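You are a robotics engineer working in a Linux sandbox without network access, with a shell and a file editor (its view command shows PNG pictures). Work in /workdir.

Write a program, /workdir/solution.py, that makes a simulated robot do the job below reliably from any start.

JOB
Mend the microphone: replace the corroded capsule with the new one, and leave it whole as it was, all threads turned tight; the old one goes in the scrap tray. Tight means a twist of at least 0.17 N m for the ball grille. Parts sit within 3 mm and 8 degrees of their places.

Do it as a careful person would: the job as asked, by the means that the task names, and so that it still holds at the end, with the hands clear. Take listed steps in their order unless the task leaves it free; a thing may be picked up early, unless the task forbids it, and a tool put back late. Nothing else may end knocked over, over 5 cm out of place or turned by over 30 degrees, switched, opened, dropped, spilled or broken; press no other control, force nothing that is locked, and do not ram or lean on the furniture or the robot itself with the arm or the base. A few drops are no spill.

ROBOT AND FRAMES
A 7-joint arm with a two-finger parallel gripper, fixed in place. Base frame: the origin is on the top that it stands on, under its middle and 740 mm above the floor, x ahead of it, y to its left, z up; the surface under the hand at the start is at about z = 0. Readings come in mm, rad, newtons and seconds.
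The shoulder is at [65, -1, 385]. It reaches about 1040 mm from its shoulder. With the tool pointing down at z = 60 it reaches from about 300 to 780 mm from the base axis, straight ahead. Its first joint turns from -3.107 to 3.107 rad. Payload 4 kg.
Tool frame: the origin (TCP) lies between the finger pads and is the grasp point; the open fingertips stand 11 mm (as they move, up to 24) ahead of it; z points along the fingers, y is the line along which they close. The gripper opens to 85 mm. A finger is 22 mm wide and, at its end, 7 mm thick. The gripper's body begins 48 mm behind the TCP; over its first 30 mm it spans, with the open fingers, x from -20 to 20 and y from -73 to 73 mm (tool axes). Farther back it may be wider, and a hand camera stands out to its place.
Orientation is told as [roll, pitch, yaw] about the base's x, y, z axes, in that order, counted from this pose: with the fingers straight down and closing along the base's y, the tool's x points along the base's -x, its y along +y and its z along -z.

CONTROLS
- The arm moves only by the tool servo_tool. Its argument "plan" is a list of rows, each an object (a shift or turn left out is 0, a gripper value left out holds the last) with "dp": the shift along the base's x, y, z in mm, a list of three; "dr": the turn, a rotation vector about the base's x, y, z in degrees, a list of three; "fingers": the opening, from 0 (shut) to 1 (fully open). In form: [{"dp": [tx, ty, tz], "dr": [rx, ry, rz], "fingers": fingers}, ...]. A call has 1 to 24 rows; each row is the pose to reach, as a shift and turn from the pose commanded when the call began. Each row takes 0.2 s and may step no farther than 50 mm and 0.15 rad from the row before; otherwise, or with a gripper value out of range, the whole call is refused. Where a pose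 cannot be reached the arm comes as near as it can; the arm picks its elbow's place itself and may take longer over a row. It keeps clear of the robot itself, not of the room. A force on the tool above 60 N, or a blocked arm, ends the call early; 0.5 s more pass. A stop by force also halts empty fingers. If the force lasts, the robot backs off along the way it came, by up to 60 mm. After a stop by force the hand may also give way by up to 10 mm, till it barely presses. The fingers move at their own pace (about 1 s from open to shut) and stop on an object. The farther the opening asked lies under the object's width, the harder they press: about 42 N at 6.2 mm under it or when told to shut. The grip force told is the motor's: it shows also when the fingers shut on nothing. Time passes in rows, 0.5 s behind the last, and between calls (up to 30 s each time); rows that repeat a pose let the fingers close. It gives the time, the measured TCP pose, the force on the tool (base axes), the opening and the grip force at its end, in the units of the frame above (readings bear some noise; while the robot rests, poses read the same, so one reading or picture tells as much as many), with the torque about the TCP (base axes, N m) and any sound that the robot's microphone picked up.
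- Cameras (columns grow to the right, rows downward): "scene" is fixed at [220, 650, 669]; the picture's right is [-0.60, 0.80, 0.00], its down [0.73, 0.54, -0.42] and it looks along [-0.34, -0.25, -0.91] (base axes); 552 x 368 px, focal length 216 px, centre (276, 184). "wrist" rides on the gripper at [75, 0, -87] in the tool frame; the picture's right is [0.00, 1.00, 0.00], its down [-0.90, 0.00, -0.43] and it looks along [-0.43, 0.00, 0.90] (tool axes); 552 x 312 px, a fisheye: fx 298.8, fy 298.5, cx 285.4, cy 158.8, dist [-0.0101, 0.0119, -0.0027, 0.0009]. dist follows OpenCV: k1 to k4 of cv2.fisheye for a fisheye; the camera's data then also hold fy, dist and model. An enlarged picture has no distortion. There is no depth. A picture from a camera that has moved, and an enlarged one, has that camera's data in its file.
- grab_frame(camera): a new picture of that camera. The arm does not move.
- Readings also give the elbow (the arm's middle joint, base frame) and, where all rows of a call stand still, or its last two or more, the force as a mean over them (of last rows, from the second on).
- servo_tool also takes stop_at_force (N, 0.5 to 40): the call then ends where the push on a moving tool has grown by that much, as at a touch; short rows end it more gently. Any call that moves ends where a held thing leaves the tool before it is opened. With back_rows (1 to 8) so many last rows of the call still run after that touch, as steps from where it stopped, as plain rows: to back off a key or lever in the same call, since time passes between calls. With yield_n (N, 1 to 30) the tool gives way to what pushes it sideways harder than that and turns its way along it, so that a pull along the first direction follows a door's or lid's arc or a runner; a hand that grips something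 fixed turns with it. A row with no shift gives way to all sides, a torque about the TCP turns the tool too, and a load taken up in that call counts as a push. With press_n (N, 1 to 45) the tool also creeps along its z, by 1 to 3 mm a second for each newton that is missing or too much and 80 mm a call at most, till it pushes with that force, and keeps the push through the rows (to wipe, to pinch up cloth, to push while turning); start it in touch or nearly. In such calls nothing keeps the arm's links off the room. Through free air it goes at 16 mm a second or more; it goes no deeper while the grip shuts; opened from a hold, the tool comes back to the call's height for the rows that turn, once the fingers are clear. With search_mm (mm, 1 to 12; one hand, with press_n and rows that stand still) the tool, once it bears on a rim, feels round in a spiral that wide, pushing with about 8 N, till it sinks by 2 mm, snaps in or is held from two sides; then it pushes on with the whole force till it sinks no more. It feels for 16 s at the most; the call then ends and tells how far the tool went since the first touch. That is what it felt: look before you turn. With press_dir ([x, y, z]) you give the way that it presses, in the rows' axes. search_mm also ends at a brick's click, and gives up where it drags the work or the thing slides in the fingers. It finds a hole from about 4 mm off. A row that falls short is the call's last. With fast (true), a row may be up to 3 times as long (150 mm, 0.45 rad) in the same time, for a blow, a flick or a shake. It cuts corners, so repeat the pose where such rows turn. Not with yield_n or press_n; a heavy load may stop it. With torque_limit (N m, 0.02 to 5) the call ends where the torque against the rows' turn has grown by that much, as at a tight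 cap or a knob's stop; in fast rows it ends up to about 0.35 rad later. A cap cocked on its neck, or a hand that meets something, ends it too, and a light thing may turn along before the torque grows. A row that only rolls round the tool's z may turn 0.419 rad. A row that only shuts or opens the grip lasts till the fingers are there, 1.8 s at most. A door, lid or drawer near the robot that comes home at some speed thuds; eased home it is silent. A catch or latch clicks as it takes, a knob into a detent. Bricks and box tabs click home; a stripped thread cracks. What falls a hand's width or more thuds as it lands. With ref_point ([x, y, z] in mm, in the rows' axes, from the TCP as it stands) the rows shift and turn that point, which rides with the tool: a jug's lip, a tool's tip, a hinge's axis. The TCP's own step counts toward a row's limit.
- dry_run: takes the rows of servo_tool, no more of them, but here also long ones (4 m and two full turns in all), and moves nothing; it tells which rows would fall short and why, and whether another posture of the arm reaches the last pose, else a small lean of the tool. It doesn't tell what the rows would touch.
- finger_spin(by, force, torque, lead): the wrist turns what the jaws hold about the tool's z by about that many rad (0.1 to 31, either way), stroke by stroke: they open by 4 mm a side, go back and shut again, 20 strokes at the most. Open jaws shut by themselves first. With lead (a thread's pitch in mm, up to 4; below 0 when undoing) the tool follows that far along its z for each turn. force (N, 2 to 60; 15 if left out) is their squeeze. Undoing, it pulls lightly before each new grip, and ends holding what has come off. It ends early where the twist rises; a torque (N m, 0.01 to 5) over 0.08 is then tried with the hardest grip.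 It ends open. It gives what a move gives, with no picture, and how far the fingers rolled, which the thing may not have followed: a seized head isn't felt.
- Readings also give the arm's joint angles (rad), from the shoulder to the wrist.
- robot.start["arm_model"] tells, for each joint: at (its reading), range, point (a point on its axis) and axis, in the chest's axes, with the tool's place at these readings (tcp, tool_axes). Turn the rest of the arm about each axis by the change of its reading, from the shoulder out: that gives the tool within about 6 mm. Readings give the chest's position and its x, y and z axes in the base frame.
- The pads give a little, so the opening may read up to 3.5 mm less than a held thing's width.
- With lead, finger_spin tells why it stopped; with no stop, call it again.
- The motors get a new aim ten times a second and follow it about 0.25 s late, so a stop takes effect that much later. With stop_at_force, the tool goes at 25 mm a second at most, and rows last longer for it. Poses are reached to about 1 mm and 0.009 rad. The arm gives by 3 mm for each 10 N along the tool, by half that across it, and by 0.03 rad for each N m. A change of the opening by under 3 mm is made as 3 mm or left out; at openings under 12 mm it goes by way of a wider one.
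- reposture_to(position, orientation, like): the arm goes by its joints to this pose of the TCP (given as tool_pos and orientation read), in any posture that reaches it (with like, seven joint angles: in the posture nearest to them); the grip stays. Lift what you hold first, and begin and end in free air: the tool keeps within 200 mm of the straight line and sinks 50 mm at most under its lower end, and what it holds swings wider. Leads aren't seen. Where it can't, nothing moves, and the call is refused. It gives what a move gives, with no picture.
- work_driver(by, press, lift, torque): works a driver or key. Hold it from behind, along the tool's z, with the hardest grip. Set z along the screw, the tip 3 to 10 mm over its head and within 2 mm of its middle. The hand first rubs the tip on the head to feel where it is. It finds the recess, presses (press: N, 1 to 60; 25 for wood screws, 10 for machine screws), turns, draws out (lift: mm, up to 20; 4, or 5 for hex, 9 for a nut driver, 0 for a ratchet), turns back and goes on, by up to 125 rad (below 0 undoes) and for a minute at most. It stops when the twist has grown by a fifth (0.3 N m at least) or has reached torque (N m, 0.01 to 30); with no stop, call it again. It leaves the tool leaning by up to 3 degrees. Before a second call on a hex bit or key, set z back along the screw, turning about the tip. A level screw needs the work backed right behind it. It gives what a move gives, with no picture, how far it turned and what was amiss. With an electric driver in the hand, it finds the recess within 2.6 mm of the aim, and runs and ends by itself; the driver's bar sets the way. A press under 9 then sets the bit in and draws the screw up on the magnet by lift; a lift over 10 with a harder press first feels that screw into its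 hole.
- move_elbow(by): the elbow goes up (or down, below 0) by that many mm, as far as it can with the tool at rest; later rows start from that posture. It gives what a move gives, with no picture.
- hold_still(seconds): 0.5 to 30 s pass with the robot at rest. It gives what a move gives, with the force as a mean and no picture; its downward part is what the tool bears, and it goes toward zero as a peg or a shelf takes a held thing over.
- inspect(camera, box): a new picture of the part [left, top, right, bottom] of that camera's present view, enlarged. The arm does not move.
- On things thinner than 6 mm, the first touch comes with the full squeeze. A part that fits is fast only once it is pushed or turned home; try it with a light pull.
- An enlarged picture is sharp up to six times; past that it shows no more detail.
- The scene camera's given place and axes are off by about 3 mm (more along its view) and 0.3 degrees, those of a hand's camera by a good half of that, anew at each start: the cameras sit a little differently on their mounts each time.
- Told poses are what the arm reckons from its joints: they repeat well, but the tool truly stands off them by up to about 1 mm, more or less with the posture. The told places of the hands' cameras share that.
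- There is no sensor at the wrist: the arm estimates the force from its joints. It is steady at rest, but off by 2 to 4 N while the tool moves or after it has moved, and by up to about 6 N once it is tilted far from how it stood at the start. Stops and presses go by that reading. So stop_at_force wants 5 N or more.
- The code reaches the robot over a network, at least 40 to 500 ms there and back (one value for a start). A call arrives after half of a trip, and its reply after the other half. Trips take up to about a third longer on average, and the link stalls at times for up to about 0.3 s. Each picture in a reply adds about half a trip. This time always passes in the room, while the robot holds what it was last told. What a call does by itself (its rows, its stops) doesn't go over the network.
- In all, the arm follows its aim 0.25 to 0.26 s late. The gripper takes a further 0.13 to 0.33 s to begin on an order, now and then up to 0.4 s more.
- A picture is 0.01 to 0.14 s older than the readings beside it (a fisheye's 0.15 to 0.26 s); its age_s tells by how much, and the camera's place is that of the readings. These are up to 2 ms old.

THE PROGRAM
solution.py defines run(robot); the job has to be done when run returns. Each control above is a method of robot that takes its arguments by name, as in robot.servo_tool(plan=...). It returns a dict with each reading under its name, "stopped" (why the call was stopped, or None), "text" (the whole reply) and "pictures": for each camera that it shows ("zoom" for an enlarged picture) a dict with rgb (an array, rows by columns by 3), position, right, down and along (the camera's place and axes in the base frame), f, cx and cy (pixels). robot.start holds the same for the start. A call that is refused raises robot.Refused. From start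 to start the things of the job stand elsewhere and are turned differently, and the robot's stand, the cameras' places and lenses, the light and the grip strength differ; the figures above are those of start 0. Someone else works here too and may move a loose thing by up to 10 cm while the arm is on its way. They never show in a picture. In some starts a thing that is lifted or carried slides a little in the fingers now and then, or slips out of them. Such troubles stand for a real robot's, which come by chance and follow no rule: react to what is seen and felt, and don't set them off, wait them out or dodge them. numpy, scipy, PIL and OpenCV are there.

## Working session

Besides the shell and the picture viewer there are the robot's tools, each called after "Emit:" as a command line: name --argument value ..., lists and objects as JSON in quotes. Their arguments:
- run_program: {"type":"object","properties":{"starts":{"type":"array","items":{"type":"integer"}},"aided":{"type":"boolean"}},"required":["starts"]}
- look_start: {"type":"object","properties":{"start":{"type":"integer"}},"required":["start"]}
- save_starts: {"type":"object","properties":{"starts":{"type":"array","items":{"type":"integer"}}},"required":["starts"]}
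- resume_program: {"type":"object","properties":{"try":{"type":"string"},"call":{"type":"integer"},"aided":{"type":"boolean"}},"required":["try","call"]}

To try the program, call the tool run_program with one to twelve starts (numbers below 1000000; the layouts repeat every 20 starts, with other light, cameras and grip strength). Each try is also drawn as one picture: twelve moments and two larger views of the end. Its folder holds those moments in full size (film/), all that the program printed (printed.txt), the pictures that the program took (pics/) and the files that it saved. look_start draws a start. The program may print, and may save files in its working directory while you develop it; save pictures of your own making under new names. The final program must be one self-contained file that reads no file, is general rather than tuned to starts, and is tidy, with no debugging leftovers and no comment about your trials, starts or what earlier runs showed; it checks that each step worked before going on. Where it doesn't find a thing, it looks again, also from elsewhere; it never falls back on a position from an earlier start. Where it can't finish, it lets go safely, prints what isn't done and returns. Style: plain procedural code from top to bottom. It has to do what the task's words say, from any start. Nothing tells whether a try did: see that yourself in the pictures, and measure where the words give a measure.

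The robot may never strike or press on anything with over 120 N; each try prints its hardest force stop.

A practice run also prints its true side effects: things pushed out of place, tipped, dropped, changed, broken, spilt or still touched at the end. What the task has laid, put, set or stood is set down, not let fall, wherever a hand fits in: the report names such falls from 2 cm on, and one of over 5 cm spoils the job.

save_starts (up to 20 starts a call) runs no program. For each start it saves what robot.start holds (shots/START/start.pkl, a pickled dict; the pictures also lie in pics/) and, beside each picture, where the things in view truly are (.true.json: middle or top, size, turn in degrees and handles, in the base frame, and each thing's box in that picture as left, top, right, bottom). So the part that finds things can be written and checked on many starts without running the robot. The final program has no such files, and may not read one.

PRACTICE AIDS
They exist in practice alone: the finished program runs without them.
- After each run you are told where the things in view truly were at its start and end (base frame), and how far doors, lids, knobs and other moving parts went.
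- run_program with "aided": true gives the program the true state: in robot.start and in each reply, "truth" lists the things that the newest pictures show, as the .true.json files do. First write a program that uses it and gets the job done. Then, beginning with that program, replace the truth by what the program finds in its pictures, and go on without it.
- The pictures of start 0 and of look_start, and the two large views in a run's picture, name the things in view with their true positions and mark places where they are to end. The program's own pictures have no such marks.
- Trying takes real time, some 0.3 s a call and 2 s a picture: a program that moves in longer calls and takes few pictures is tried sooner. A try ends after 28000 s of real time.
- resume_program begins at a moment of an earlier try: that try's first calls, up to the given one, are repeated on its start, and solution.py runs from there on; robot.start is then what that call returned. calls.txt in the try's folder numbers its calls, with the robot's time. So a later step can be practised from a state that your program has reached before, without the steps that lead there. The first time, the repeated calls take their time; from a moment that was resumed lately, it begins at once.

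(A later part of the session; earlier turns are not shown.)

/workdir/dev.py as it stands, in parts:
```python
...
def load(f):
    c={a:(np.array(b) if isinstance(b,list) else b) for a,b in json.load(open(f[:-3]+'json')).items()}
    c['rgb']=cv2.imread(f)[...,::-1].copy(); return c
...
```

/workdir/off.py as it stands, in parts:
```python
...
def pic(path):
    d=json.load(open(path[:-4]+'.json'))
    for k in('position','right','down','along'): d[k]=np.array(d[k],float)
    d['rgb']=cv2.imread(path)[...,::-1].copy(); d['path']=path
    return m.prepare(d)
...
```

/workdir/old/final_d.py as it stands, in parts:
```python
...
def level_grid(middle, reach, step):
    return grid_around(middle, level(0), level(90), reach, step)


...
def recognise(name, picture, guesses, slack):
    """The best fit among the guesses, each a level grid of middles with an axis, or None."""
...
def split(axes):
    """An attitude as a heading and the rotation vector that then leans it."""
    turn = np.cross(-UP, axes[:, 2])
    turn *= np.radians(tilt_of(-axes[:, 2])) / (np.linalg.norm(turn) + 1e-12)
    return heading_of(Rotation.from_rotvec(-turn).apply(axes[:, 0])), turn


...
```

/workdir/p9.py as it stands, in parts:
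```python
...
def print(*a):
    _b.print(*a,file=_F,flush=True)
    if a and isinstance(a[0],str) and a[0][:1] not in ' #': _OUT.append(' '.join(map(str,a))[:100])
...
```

Emit:
resume_program --try "062_start3004" --call 128 --aided true

```text
start 3004: the program ran to its end; ended at 300 s after 9 calls; force stops 0; side effects: none; picture: runs/072_start3004/film.png
truly, at the start (base frame, mm): new capsule middle [263.0, 434.0, 12.0], turned 91.0 degrees; ball grille middle [150.0, 570.0, 145.0], turned -90.0 degrees; scrap tray top [242.0, 732.0, 4.0], turned -77.0 degrees; leaflet middle [513.0, 470.0, 133.0], turned -104.0 degrees
truly, at the end (base frame, mm): pop filter middle [24.0, 564.0, 12.0], turned -77.0 degrees; new capsule middle [263.0, 434.0, 12.0], turned 91.0 degrees; ball grille middle [240.0, 503.0, 27.0], turned 86.0 degrees; corroded capsule middle [295.0, 623.0, 12.0], turned -133.0 degrees; scrap tray top [242.0, 732.0, 4.0], turned -77.0 degrees; scrap tray middle [242.0, 732.0, 11.0], turned -77.0 degrees; leaflet middle [513.0, 470.0, 133.0], turned -104.0 degrees
None [295.3, 623.6, 177.2] [0.0, 0.6, -0.7] 39.6 [([296.0, 623.0, 162.0], 90)]
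None [295.3, 623.5, 37.4] [-0.6, -0.2, 0.0] 38.8 [([296.0, 623.0, 22.0], 90)]
None [294.9, 623.3, 27.2] [-0.4, -0.8, 0.7] 38.8 [([296.0, 623.0, 12.0], 90)]
None [295.1, 623.5, 87.1] [0.1, 0.0, 1.0] 55.2 [([295.0, 623.0, 12.0], 90)]
```

```bash
cd /workdir && cat > solution.py <<'E'
def run(robot):
    r = robot.start
    print(r["stopped"], r["text"])
    r = robot.grab_frame(camera="wrist")
    print([t for t in r.get("truth") if "corroded" in t["name"]])
E
```

```text
(no output)
```

Emit:
resume_program --try "062_start3004" --call 133 --aided true

```text
start 3004: the program ran to its end; ended at 296 s after 1 calls; force stops 0; side effects: mic capsule old is still touched; mic capsule old was dropped, not set down; picture: runs/073_start3004/film.png
truly, at the start (base frame, mm): new capsule middle [263.0, 434.0, 12.0], turned 91.0 degrees; ball grille middle [150.0, 570.0, 145.0], turned -90.0 degrees; scrap tray top [242.0, 732.0, 4.0], turned -77.0 degrees; leaflet middle [513.0, 470.0, 133.0], turned -104.0 degrees
truly, at the end (base frame, mm): pop filter middle [24.0, 564.0, 12.0], turned -77.0 degrees; new capsule middle [263.0, 434.0, 12.0], turned 91.0 degrees; ball grille middle [240.0, 503.0, 27.0], turned 86.0 degrees; corroded capsule middle [231.0, 693.0, 161.0], turned -114.0 degrees; scrap tray top [242.0, 732.0, 4.0], turned -77.0 degrees; scrap tray middle [242.0, 732.0, 11.0], turned -77.0 degrees; leaflet middle [513.0, 470.0, 133.0], turned -104.0 degrees
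None clock: 296.3
tool_pos: [229.5, 689.4, 175.5]
orientation: [0.0, 0.264, -1.813]
force: [1.2, -1.9, -1.5]
wrist_torque: [0.21, -0.03, 0.08]
gripper_width: 39.6
grip_force: 45.2
joint angles: [1.258, 0.991, -0.161, 1.059, 0.182, 0.84, -0.106]
elbow: [173.0, 333.0, 616.0]
joints allow a turn about the tool's z of: [3.491, -3.491]
chest position: [-0.0, -0.1, 384.7]
chest axes: [[1.0, 0.0, 0.0], [0.0, 1.0, 0.0], [0.0, 0.0, 1.0]]
[{'name': 'corroded capsule', 'centre': [231.0, 693.0, 161.0], 'size': [24.0, 24.0, 37.0], 'yaw': -114.0, 'tilt': 86, 'foot_top_z': [143.0, 179.0]}]
```

Emit:
resume_program --try "062_start3004" --call 137 --aided true

```text
start 3004: the program ran to its end; ended at 300 s after 1 calls; force stops 0; side effects: mic capsule old is still touched; mic capsule old was dropped, not set down; picture: runs/074_start3004/film.png
truly, at the start (base frame, mm): new capsule middle [263.0, 434.0, 12.0], turned 91.0 degrees; ball grille middle [150.0, 570.0, 145.0], turned -90.0 degrees; scrap tray top [242.0, 732.0, 4.0], turned -77.0 degrees; leaflet middle [513.0, 470.0, 133.0], turned -104.0 degrees
truly, at the end (base frame, mm): pop filter middle [24.0, 564.0, 12.0], turned -77.0 degrees; new capsule middle [263.0, 434.0, 12.0], turned 91.0 degrees; ball grille middle [240.0, 503.0, 27.0], turned 86.0 degrees; corroded capsule middle [242.0, 731.0, 25.0], turned -115.0 degrees; scrap tray top [242.0, 732.0, 4.0], turned -77.0 degrees; scrap tray middle [242.0, 732.0, 11.0], turned -77.0 degrees; leaflet middle [513.0, 470.0, 133.0], turned -104.0 degrees
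None clock: 300.0
tool_pos: [240.7, 727.5, 39.5]
orientation: [0.007, 0.253, -1.813]
force: [1.7, -0.6, -0.1]
wrist_torque: [-0.07, 0.14, 0.01]
gripper_width: 39.6
grip_force: 45.2
joint angles: [1.281, 1.293, -0.138, 0.829, 0.192, 0.775, -0.094]
elbow: [181.0, 386.0, 501.0]
joints allow a turn about the tool's z of: [3.491, -3.491]
chest position: [-0.0, -0.1, 384.7]
chest axes: [[1.0, 0.0, 0.0], [0.0, 1.0, 0.0], [0.0, 0.0, 1.0]]
[{'name': 'corroded capsule', 'centre': [242.0, 731.0, 25.0], 'size': [24.0, 24.0, 37.0], 'yaw': -115.0, 'tilt': 87, 'foot_top_z': [7.0, 43.0]}]
```

```bash
cd /workdir && cp old/final_d.py solution.py; ls runs | tail -4
```

```text
071_start3004
072_start3004
073_start3004
074_start3004
```

```bash
cd /workdir && cat > solution.py <<'E'
import numpy as np
def run(robot):
    def go(d, n, turn=(0, 0, 0)):
        d, turn = np.array(d, float), np.array(turn, float)
        r = robot.servo_tool(plan=[{"dp": (d * min(i + 1, n) / n).tolist(), "dr": (turn * min(i + 1, n) / n).tolist()} for i in range(n + 1)])
        t = robot.grab_frame(camera="wrist")["truth"]
        print(r["stopped"], r["tool_pos"], r["orientation"], r["force"], r["gripper_width"], [(x["centre"], x["tilt"]) for x in t if "corroded" in x["name"]])
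    go([66, -66, 0], 6)
    go([0, 0, -138], 8)
    go([0, 0, -10], 3)
    robot.servo_tool(plan=[{"fingers": 0.65}])
    go([0, 0, 60], 4)
E
```

```text
(no output)
```

Emit:
resume_program --try "062_start3004" --call 133 --aided true

```text
start 3004: the program ran to its end; ended at 306 s after 9 calls; force stops 0; side effects: none; picture: runs/075_start3004/film.png
truly, at the start (base frame, mm): new capsule middle [263.0, 434.0, 12.0], turned 91.0 degrees; ball grille middle [150.0, 570.0, 145.0], turned -90.0 degrees; scrap tray top [242.0, 732.0, 4.0], turned -77.0 degrees; leaflet middle [513.0, 470.0, 133.0], turned -104.0 degrees
truly, at the end (base frame, mm): pop filter middle [24.0, 564.0, 12.0], turned -77.0 degrees; new capsule middle [263.0, 434.0, 12.0], turned 91.0 degrees; ball grille middle [240.0, 503.0, 27.0], turned 86.0 degrees; corroded capsule middle [297.0, 626.0, 12.0], turned -110.0 degrees; scrap tray top [242.0, 732.0, 4.0], turned -77.0 degrees; scrap tray middle [242.0, 732.0, 11.0], turned -77.0 degrees; leaflet middle [513.0, 470.0, 133.0], turned -104.0 degrees
None [296.2, 623.8, 176.2] [0.002, 0.264, -1.815] [0.4, -0.4, 0.1] 39.6 [([298.0, 627.0, 161.0], 86)]
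None [296.1, 623.9, 37.7] [0.002, 0.262, -1.815] [1.2, -0.2, -0.7] 38.8 [([298.0, 628.0, 23.0], 88)]
None [296.2, 623.9, 27.7] [0.002, 0.262, -1.815] [1.5, -0.4, 0.6] 38.8 [([297.0, 628.0, 13.0], 88)]
None [296.2, 624.0, 87.7] [0.0, 0.262, -1.815] [0.8, 0.1, 0.8] 55.2 [([297.0, 626.0, 12.0], 90)]
```

```bash
cd /workdir && cp old/final_d.py solution.py; for d in runs/032_start21 runs/032_start26 runs/041_start47 runs/042_start20 runs/042_start29 runs/051_start1005 runs/051_start1014; do echo == $d; grep -n -i "setback\|mended\|not done" $d/printed.txt | head -8; done
```

```text
== runs/032_start21
1:HARNESS drops old capsule [-95. 171. 145.] | Setback: the old capsule is no longer in the fingers. | HARNESS drops filter [ 54. 114.  34.] | HARNESS drops grille [   9. -126.   37.] | The grille holds a twist of 0.48 N m. | The microphone is mended. | cpu 88
== runs/032_start26
1:HARNESS drops old capsule [ -1.  -0. 194.] | Setback: the old capsule is no longer in the fingers. | Setback: the old capsule is no longer in the fingers. | HARNESS drops new capsule [-149.  -77.   47.] | Setback: the new capsule is no longer in the fingers. | HARNESS drops new capsule [-168.  -81.   61.] | Setback: the new capsule is no longer in the fingers. | HARNESS drops filter [  0.   1. 188.] | The grille holds a twist of 0.53 N m. | The microphone is mended. | cpu 104
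== runs/041_start47
1:Setback: the filter is no longer in the fingers.
2:Setback: the old capsule is no longer in the fingers.
3:Setback: the fingers missed the old capsule.
4:Setback: the filter is no longer in the fingers.
5:Setback: the filter is no longer in the fingers.
7:The microphone is mended.
== runs/042_start20
1:HARNESS drops grille [-125.  -20.  122.] | Setback: the grille is no longer in the fingers. | HARNESS drops old capsule [ -0.   0. 184.] | Setback: the old capsule is no longer in the fingers. | HARNESS drops new capsule [ 120. -175.   51.] | Setback: the new capsule is no longer in the fingers. | HARNESS drops new capsule [-31. -15. 217.] | Setback: the new capsule is no longer in the fingers. | Setback: the new capsule is nowhere to be seen within reach. | Setback: the new capsule is nowhere to be seen within reach. | Setback: the new capsule is nowhere to be seen within reach. | Setback: the new capsule is nowhere to be seen within reach. | HARNESS drops filter [129.  -5.  52.] | HARNESS drops filter [129.  -5. 171.] | Setback: the filter is no longer in the fingers. | Stopped: the job is taking too long. | Not done: screw the grille tight. | cpu 282
== runs/042_start29
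1:HARNESS drops grille [-125.   -5.   66.] | Setback: the grille is no longer in the fingers. | HARNESS drops filter [131. -21.  36.] | HARNESS drops old capsule [ -1.   1. 183.] | Setback: the old capsule is no longer in the fingers. | HARNESS drops new capsule [167. -98.  48.] | HARNESS drops new capsule [117. -72. 218.] | Setback: the new capsule is no longer in the fingers. | HARNESS drops filter [ -0.  -1. 230.] | Setback: the filter is no longer in the fingers. | The grille holds a twist of 0.52 N m. | The microphone is mended. | cpu 104
== runs/051_start1005
1:HARNESS drops filter [-97. 115.  61.] | Setback: the filter is no longer in the fingers. | HARNESS drops old capsule [ 59. 142.  97.] | Setback: the old capsule is no longer in the fingers. | HARNESS drops new capsule [ -0.   1. 176.] | Setback: the new capsule is no longer in the fingers. | The grille holds a twist of 0.54 N m. | The microphone is mended. | cpu 56
== runs/051_start1014
1:HARNESS drops filter [-65. 114.  96.] | Setback: the filter is no longer in the fingers. | HARNESS drops old capsule [  1.  -0. 193.] | Setback: the old capsule is no longer in the fingers. | HARNESS drops new capsule [-56. 111.  97.] | Setback: the new capsule is no longer in the fingers. | HARNESS drops new capsule [  0.   2. 166.] | HARNESS drops grille [ 99. -80.  54.] | Setback: the grille is no longer in the fingers. | HARNESS drops grille [ 74. -62. 208.] | Setback: the grille is no longer in the fingers. | Setback: the fingers missed the grille. | Setback: the grille has turned in the fingers. | Setback: the grille could not be stood upright. | Setback: the grille could not be stood upright. | Stopped: the job is taking too long. | Not done: screw the grille tight. | cpu 274
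```

```bash
cd /workdir && cmp old/final_d.py solution.py && cmp runs/062_start3000/solution.py solution.py && echo same
```

```text
same
```

Emit:
run_program --starts '[3012,3013,3014,3015,3016,3017,3018,3019,3020,3021,3022,3023]'

```text
start 3012: the program ran to its end; ended at 572 s after 266 calls; force stops 0; side effects: none; picture: runs/076_start3012/film.png
truly, at the start (base frame, mm): new capsule middle [493.0, 167.0, 12.0], turned -163.0 degrees; ball grille middle [580.0, 200.0, 145.0], turned 0.0 degrees; scrap tray top [424.0, 304.0, 4.0], turned 39.0 degrees
truly, at the end (base frame, mm): ball grille middle [580.0, 200.0, 145.0], turned 140.0 degrees; corroded capsule middle [421.0, 302.0, 23.0], turned 18.0 degrees; scrap tray top [424.0, 304.0, 4.0], turned 39.0 degrees; scrap tray middle [424.0, 304.0, 11.0], turned 39.0 degrees; leaflet middle [672.0, 564.0, 133.0], turned 6.0 degrees
The grille holds a twist of 0.53 N m.
The microphone is mended.

start 3013: the program ran to its end; ended at 678 s after 286 calls; force stops 0; side effects: none; picture: runs/076_start3013/film.png
truly, at the start (base frame, mm): new capsule middle [241.0, 390.0, 12.0], turned -59.0 degrees; ball grille middle [150.0, 570.0, 145.0], turned -90.0 degrees; scrap tray top [278.0, 635.0, 4.0], turned -43.0 degrees
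truly, at the end (base frame, mm): ball grille middle [150.0, 570.0, 145.0], turned 65.0 degrees; corroded capsule middle [276.0, 633.0, 23.0], turned -98.0 degrees; scrap tray top [278.0, 636.0, 4.0], turned -43.0 degrees; scrap tray middle [278.0, 636.0, 11.0], turned -43.0 degrees; leaflet middle [531.0, 596.0, 133.0], turned -100.0 degrees
The grille holds a twist of 0.87 N m.
The microphone is mended.

start 3014: the program ran to its end; ended at 552 s after 261 calls; force stops 0; side effects: none; picture: runs/076_start3014/film.png
truly, at the start (base frame, mm): new capsule middle [271.0, 322.0, 12.0], turned -47.0 degrees; ball grille middle [403.0, 332.0, 145.0], turned -135.0 degrees; scrap tray top [556.0, 428.0, 4.0], turned -107.0 degrees; leaflet middle [698.0, 62.0, 133.0], turned -130.0 degrees
truly, at the end (base frame, mm): ball grille middle [403.0, 332.0, 145.0], turned 21.0 degrees; corroded capsule middle [556.0, 427.0, 23.0], turned -127.0 degrees; scrap tray top [556.0, 428.0, 4.0], turned -107.0 degrees; scrap tray middle [556.0, 428.0, 11.0], turned -107.0 degrees
The grille holds a twist of 0.47 N m.
The microphone is mended.

start 3015: the program ran to its end; ended at 575 s after 288 calls; force stops 0; side effects: none; picture: runs/076_start3015/film.png
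truly, at the start (base frame, mm): new capsule middle [742.0, 128.0, 12.0], turned 151.0 degrees; ball grille middle [580.0, 200.0, 145.0], turned 0.0 degrees; scrap tray top [330.0, 263.0, 4.0], turned 17.0 degrees; scrap tray middle [330.0, 263.0, 11.0], turned 17.0 degrees
truly, at the end (base frame, mm): ball grille middle [580.0, 200.0, 145.0], turned 155.0 degrees; corroded capsule middle [325.0, 258.0, 23.0], turned 30.0 degrees; scrap tray top [330.0, 263.0, 4.0], turned 17.0 degrees; leaflet middle [707.0, 473.0, 133.0], turned 18.0 degrees; scrap tray middle [330.0, 263.0, 11.0], turned 17.0 degrees
The grille holds a twist of 0.51 N m.
The microphone is mended.

start 3016: the program ran to its end; ended at 635 s after 276 calls; force stops 0; side effects: none; picture: runs/076_start3016/film.png
truly, at the start (base frame, mm): new capsule middle [125.0, 516.0, 12.0], turned 14.0 degrees; ball grille middle [50.0, 570.0, 145.0], turned -90.0 degrees; scrap tray top [177.0, 645.0, 4.0], turned -63.0 degrees
truly, at the end (base frame, mm): ball grille middle [50.0, 570.0, 145.0], turned 61.0 degrees; corroded capsule middle [175.0, 642.0, 23.0], turned -103.0 degrees; scrap tray top [177.0, 646.0, 4.0], turned -63.0 degrees; scrap tray middle [177.0, 646.0, 11.0], turned -63.0 degrees; leaflet middle [397.0, 461.0, 133.0], turned -90.0 degrees
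The grille holds a twist of 0.50 N m.
The microphone is mended.

start 3017: the program ran to its end; ended at 696 s after 264 calls; force stops 0; side effects: none; picture: runs/076_start3017/film.png
truly, at the start (base frame, mm): new capsule middle [275.0, 466.0, 12.0], turned 50.0 degrees; ball grille middle [150.0, 470.0, 145.0], turned -90.0 degrees; scrap tray top [239.0, 643.0, 4.0], turned -103.0 degrees
truly, at the end (base frame, mm): ball grille middle [150.0, 470.0, 145.0], turned 64.0 degrees; corroded capsule middle [239.0, 640.0, 23.0], turned -95.0 degrees; scrap tray top [239.0, 643.0, 4.0], turned -103.0 degrees; scrap tray middle [239.0, 643.0, 11.0], turned -103.0 degrees; leaflet middle [506.0, 485.0, 133.0], turned -101.0 degrees
The grille holds a twist of 0.48 N m.
The microphone is mended.

start 3018: the program ran to its end; ended at 705 s after 358 calls; force stops 0; side effects: none; picture: runs/076_start3018/film.png
truly, at the start (base frame, mm): new capsule middle [322.0, 547.0, 12.0], turned -98.0 degrees; ball grille middle [200.0, 570.0, 145.0], turned -90.0 degrees; scrap tray top [225.0, 825.0, 4.0], turned -93.0 degrees
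truly, at the end (base frame, mm): ball grille middle [200.0, 570.0, 145.0], turned 61.0 degrees; corroded capsule middle [220.0, 799.0, 16.0], turned -10.0 degrees; scrap tray top [225.0, 825.0, 4.0], turned -93.0 degrees; scrap tray middle [225.0, 825.0, 11.0], turned -93.0 degrees; leaflet middle [545.0, 641.0, 133.0], turned -83.0 degrees
Setback: the new capsule is no longer in the fingers.
Setback: the new capsule is no longer in the fingers.
The grille holds a twist of 0.54 N m.
The microphone is mended.

start 3019: the program ran to its end; ended at 591 s after 282 calls; force stops 0; side effects: none; picture: runs/076_start3019/film.png
truly, at the start (base frame, mm): new capsule middle [145.0, 412.0, 12.0], turned 26.0 degrees; ball grille middle [100.0, 520.0, 145.0], turned -90.0 degrees; scrap tray top [196.0, 541.0, 4.0], turned 99.0 degrees; leaflet middle [381.0, 520.0, 133.0], turned -93.0 degrees
truly, at the end (base frame, mm): ball grille middle [100.0, 520.0, 145.0], turned 62.0 degrees; corroded capsule middle [195.0, 539.0, 23.0], turned -97.0 degrees; scrap tray top [196.0, 541.0, 4.0], turned 99.0 degrees; scrap tray middle [196.0, 541.0, 11.0], turned 99.0 degrees; leaflet middle [381.0, 520.0, 133.0], turned -93.0 degrees
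The grille holds a twist of 0.78 N m.
The microphone is mended.

start 3020: the program ran to its end; ended at 648 s after 282 calls; force stops 0; side effects: none; picture: runs/076_start3020/film.png
truly, at the start (base frame, mm): new capsule middle [223.0, 393.0, 12.0], turned -44.0 degrees; ball grille middle [100.0, 570.0, 145.0], turned -90.0 degrees; scrap tray top [191.0, 823.0, 4.0], turned -87.0 degrees
truly, at the end (base frame, mm): ball grille middle [100.0, 570.0, 145.0], turned 62.0 degrees; corroded capsule middle [187.0, 792.0, 16.0], turned 167.0 degrees; scrap tray top [191.0, 824.0, 4.0], turned -86.0 degrees; scrap tray middle [191.0, 824.0, 11.0], turned -86.0 degrees; leaflet middle [427.0, 701.0, 133.0], turned -94.0 degrees
The grille holds a twist of 0.55 N m.
The microphone is mended.

start 3021: the program ran to its end; ended at 593 s after 275 calls; force stops 0; side effects: none; picture: runs/076_start3021/film.png
truly, at the start (base frame, mm): new capsule middle [698.0, 198.0, 12.0], turned 115.0 degrees; ball grille middle [580.0, 0.0, 145.0], turned 0.0 degrees; scrap tray top [487.0, 170.0, 4.0], turned -155.0 degrees; leaflet middle [598.0, 353.0, 133.0], turned -1.0 degrees
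truly, at the end (base frame, mm): ball grille middle [580.0, 0.0, 145.0], turned 150.0 degrees; corroded capsule middle [486.0, 169.0, 23.0], turned 19.0 degrees; scrap tray top [487.0, 170.0, 4.0], turned -155.0 degrees; scrap tray middle [487.0, 170.0, 11.0], turned -155.0 degrees; leaflet middle [598.0, 353.0, 133.0], turned -1.0 degrees
The grille holds a twist of 0.56 N m.
The microphone is mended.

start 3022: the program ran to its end; ended at 569 s after 258 calls; force stops 0; side effects: none; picture: runs/076_start3022/film.png
truly, at the start (base frame, mm): new capsule middle [478.0, 108.0, 12.0], turned -50.0 degrees; ball grille middle [509.0, 226.0, 145.0], turned -135.0 degrees; scrap tray top [661.0, 243.0, 4.0], turned -54.0 degrees
truly, at the end (base frame, mm): ball grille middle [509.0, 226.0, 145.0], turned 11.0 degrees; corroded capsule middle [661.0, 242.0, 23.0], turned -140.0 degrees; scrap tray top [662.0, 244.0, 4.0], turned -54.0 degrees; scrap tray middle [662.0, 244.0, 11.0], turned -54.0 degrees; leaflet middle [732.0, 11.0, 133.0], turned -145.0 degrees
The grille holds a twist of 0.60 N m.
The microphone is mended.

start 3023: the program ran to its end; ended at 570 s after 281 calls; force stops 0; side effects: none; picture: runs/076_start3023/film.png
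truly, at the start (base frame, mm): new capsule middle [208.0, 463.0, 12.0], turned 63.0 degrees; ball grille middle [100.0, 570.0, 145.0], turned -90.0 degrees; scrap tray top [231.0, 577.0, 4.0], turned -22.0 degrees
truly, at the end (base frame, mm): ball grille middle [100.0, 570.0, 145.0], turned 37.0 degrees; corroded capsule middle [230.0, 575.0, 23.0], turned -97.0 degrees; scrap tray top [231.0, 578.0, 4.0], turned -22.0 degrees; scrap tray middle [231.0, 578.0, 11.0], turned -22.0 degrees; leaflet middle [438.0, 649.0, 133.0], turned -87.0 degrees
The grille holds a twist of 0.48 N m.
The microphone is mended.
```

```bash
cd /workdir && python3 verify.py 076; cmp old/final_d.py solution.py && echo same; grep -n -i "open(\|truth\|pickle\|import \|todo\|debug" solution.py; python3 -m py_compile solution.py && echo compiles
```

```text
3012 grille [0. 0. 0.] tilt 0.8 | filter [ 0.7 -0.1 -0.1] tilt 0.3 | new capsule [ 0.4  0.3 -0.7] tilt 0.4
3013 grille [0. 0. 0.] tilt 0.6 | filter [-0.6  0.5  0.6] tilt 0.3 | new capsule [0.2 1.3 2.2] tilt 0.5
3014 grille [0. 0. 0.] tilt 0.6 | filter [0.9 1.3 0.7] tilt 0.1 | new capsule [ 0.8  0.7 -0.1] tilt 0.2
3015 grille [0. 0. 0.] tilt 0.4 | filter [1.2 0.8 0.7] tilt 0.2 | new capsule [ 0.5  0.1 -0.1] tilt 0.3
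3016 grille [0. 0. 0.] tilt 0.5 | filter [0.5 1.4 0.6] tilt 0.2 | new capsule [0.1 0.6 0.4] tilt 0.2
3017 grille [0. 0. 0.] tilt 0.7 | filter [-0.2  0.8  0.8] tilt 0.4 | new capsule [-0.   0.7  0.6] tilt 0.5
3018 grille [0. 0. 0.] tilt 0.6 | filter [0.6 0.5 0.6] tilt 0.3 | new capsule [0.7 1.  1.2] tilt 0.6
3019 grille [0. 0. 0.] tilt 0.4 | filter [-0.4  0.4  0.6] tilt 0.3 | new capsule [0.  1.1 0.2] tilt 0.3
3020 grille [0. 0. 0.] tilt 0.8 | filter [-0.1  0.2  0.4] tilt 0.3 | new capsule [0.3 0.8 0.1] tilt 0.3
3021 grille [0. 0. 0.] tilt 0.6 | filter [ 0.4 -0.7  0.3] tilt 0.2 | new capsule [ 0.8  0.  -0. ] tilt 0.2
3022 grille [0. 0. 0.] tilt 0.6 | filter [1.3 0.5 0.8] tilt 0.1 | new capsule [0.8 0.5 0.8] tilt 0.2
3023 grille [0. 0. 0.] tilt 0.6 | filter [0.1 0.6 0.5] tilt 0.1 | new capsule [0.4 0.7 0.5] tilt 0.2
same
8:from types import SimpleNamespace
10:import cv2
11:import numpy as np
12:from scipy import ndimage
13:from scipy.optimize import least_squares
14:from scipy.spatial.transform import Rotation
compiles
```

View /tmp/v.png

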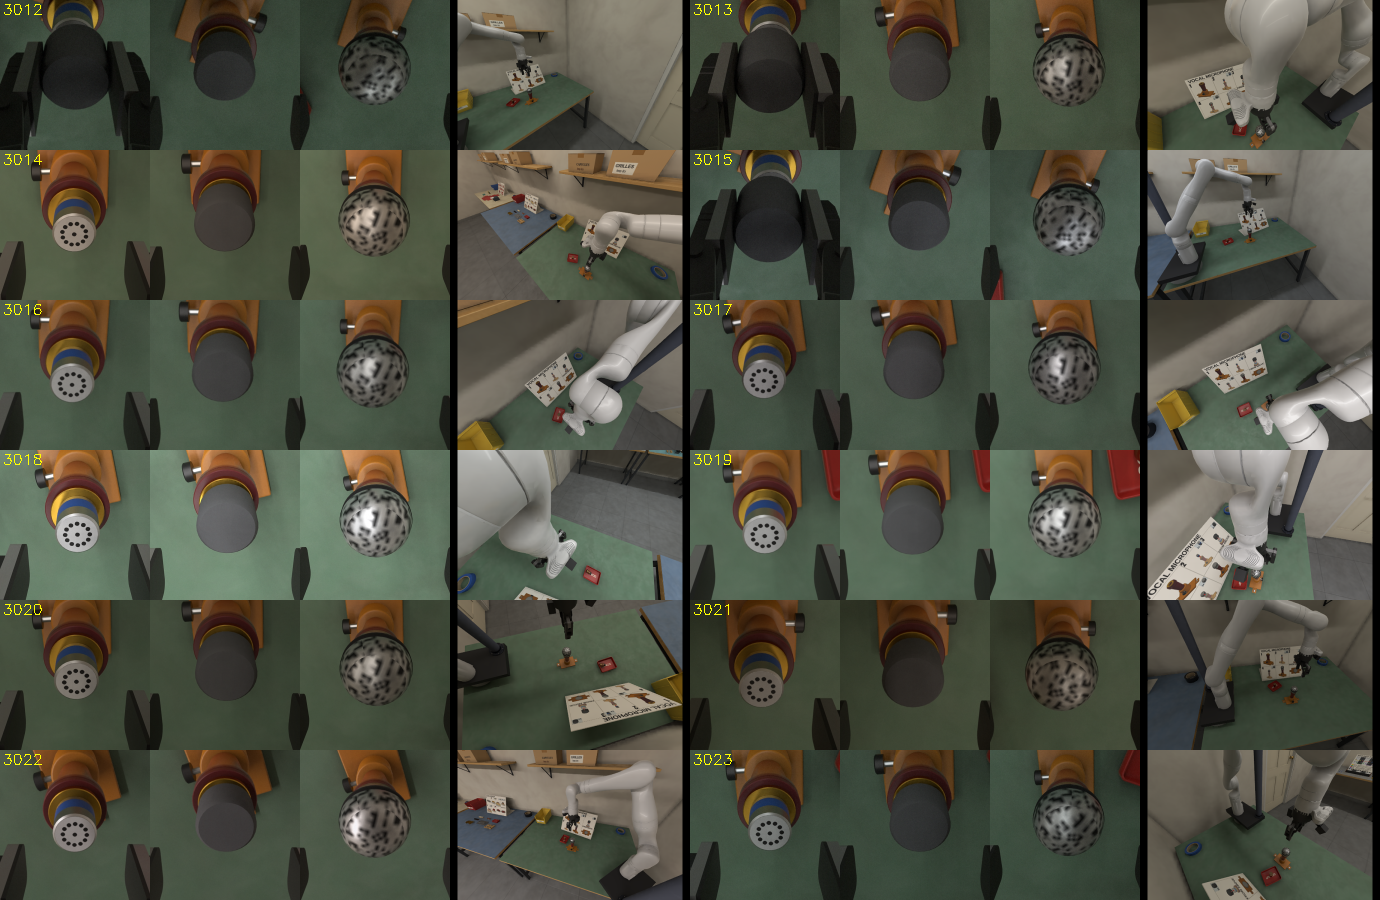

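```bash
cd /workdir && python3 - <<'E'
import sys,os; sys.path.insert(0,'/workdir')
from off import *
MIC={9:(100,570),12:(580,200),13:(150,570),15:(580,200)}
for d in ['062_start3009','076_start3012','076_start3013','076_start3015']:
    st=int(d.split('start')[1]); mic=np.array([*MIC[st%20],0.])
    out=[]
    for f in sorted(glob.glob('runs/'+d+'/pics/*_zoom.png'),key=lambda f:int(os.path.basename(f).split('_')[0])):
        j=json.load(open(f[:-4]+'.json')); seat=mic+m.UP*131; v=seat-np.array(j['position'])
        if not 150<np.linalg.norm(v)<200: continue
        p=pic(f)
        for name in ('old capsule','new capsule'):
            r=m.recognise(name,p,[(m.level_grid(seat+m.UP*o,4.,2.),m.UP) for o in (0,3)],(3,3,4,2,2,.05))
            if r and r.share>.85: out.append('%s %s z%+.1f'%(os.path.basename(f)[:3],name[:3],r.middle[2]-131))
    print(st,' | '.join(out))
E
rm -rf __pycache__; cmp old/final_d.py solution.py && echo same
```

```text
3009 043 old z-0.2 | 070 old z-0.5 | 086 old z+0.3 | 224 new z+1.6 | 246 new z+0.1 | 262 new z+0.5 | 265 new z+2.1 | 293 old z-0.6
3012 072 old z-0.3 | 089 old z+1.1 | 187 new z+2.3 | 209 new z+1.6 | 230 new z+0.1 | 261 old z+2.5
3013 046 old z+2.3 | 072 old z+2.6 | 089 old z+1.4 | 208 new z+2.4 | 232 new z+1.3 | 253 new z+4.0 | 284 old z+2.8
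3015 072 old z-0.7 | 089 old z+0.2 | 208 new z+1.1 | 226 new z+0.3 | 249 new z+1.8 | 281 old z+0.5
same
```

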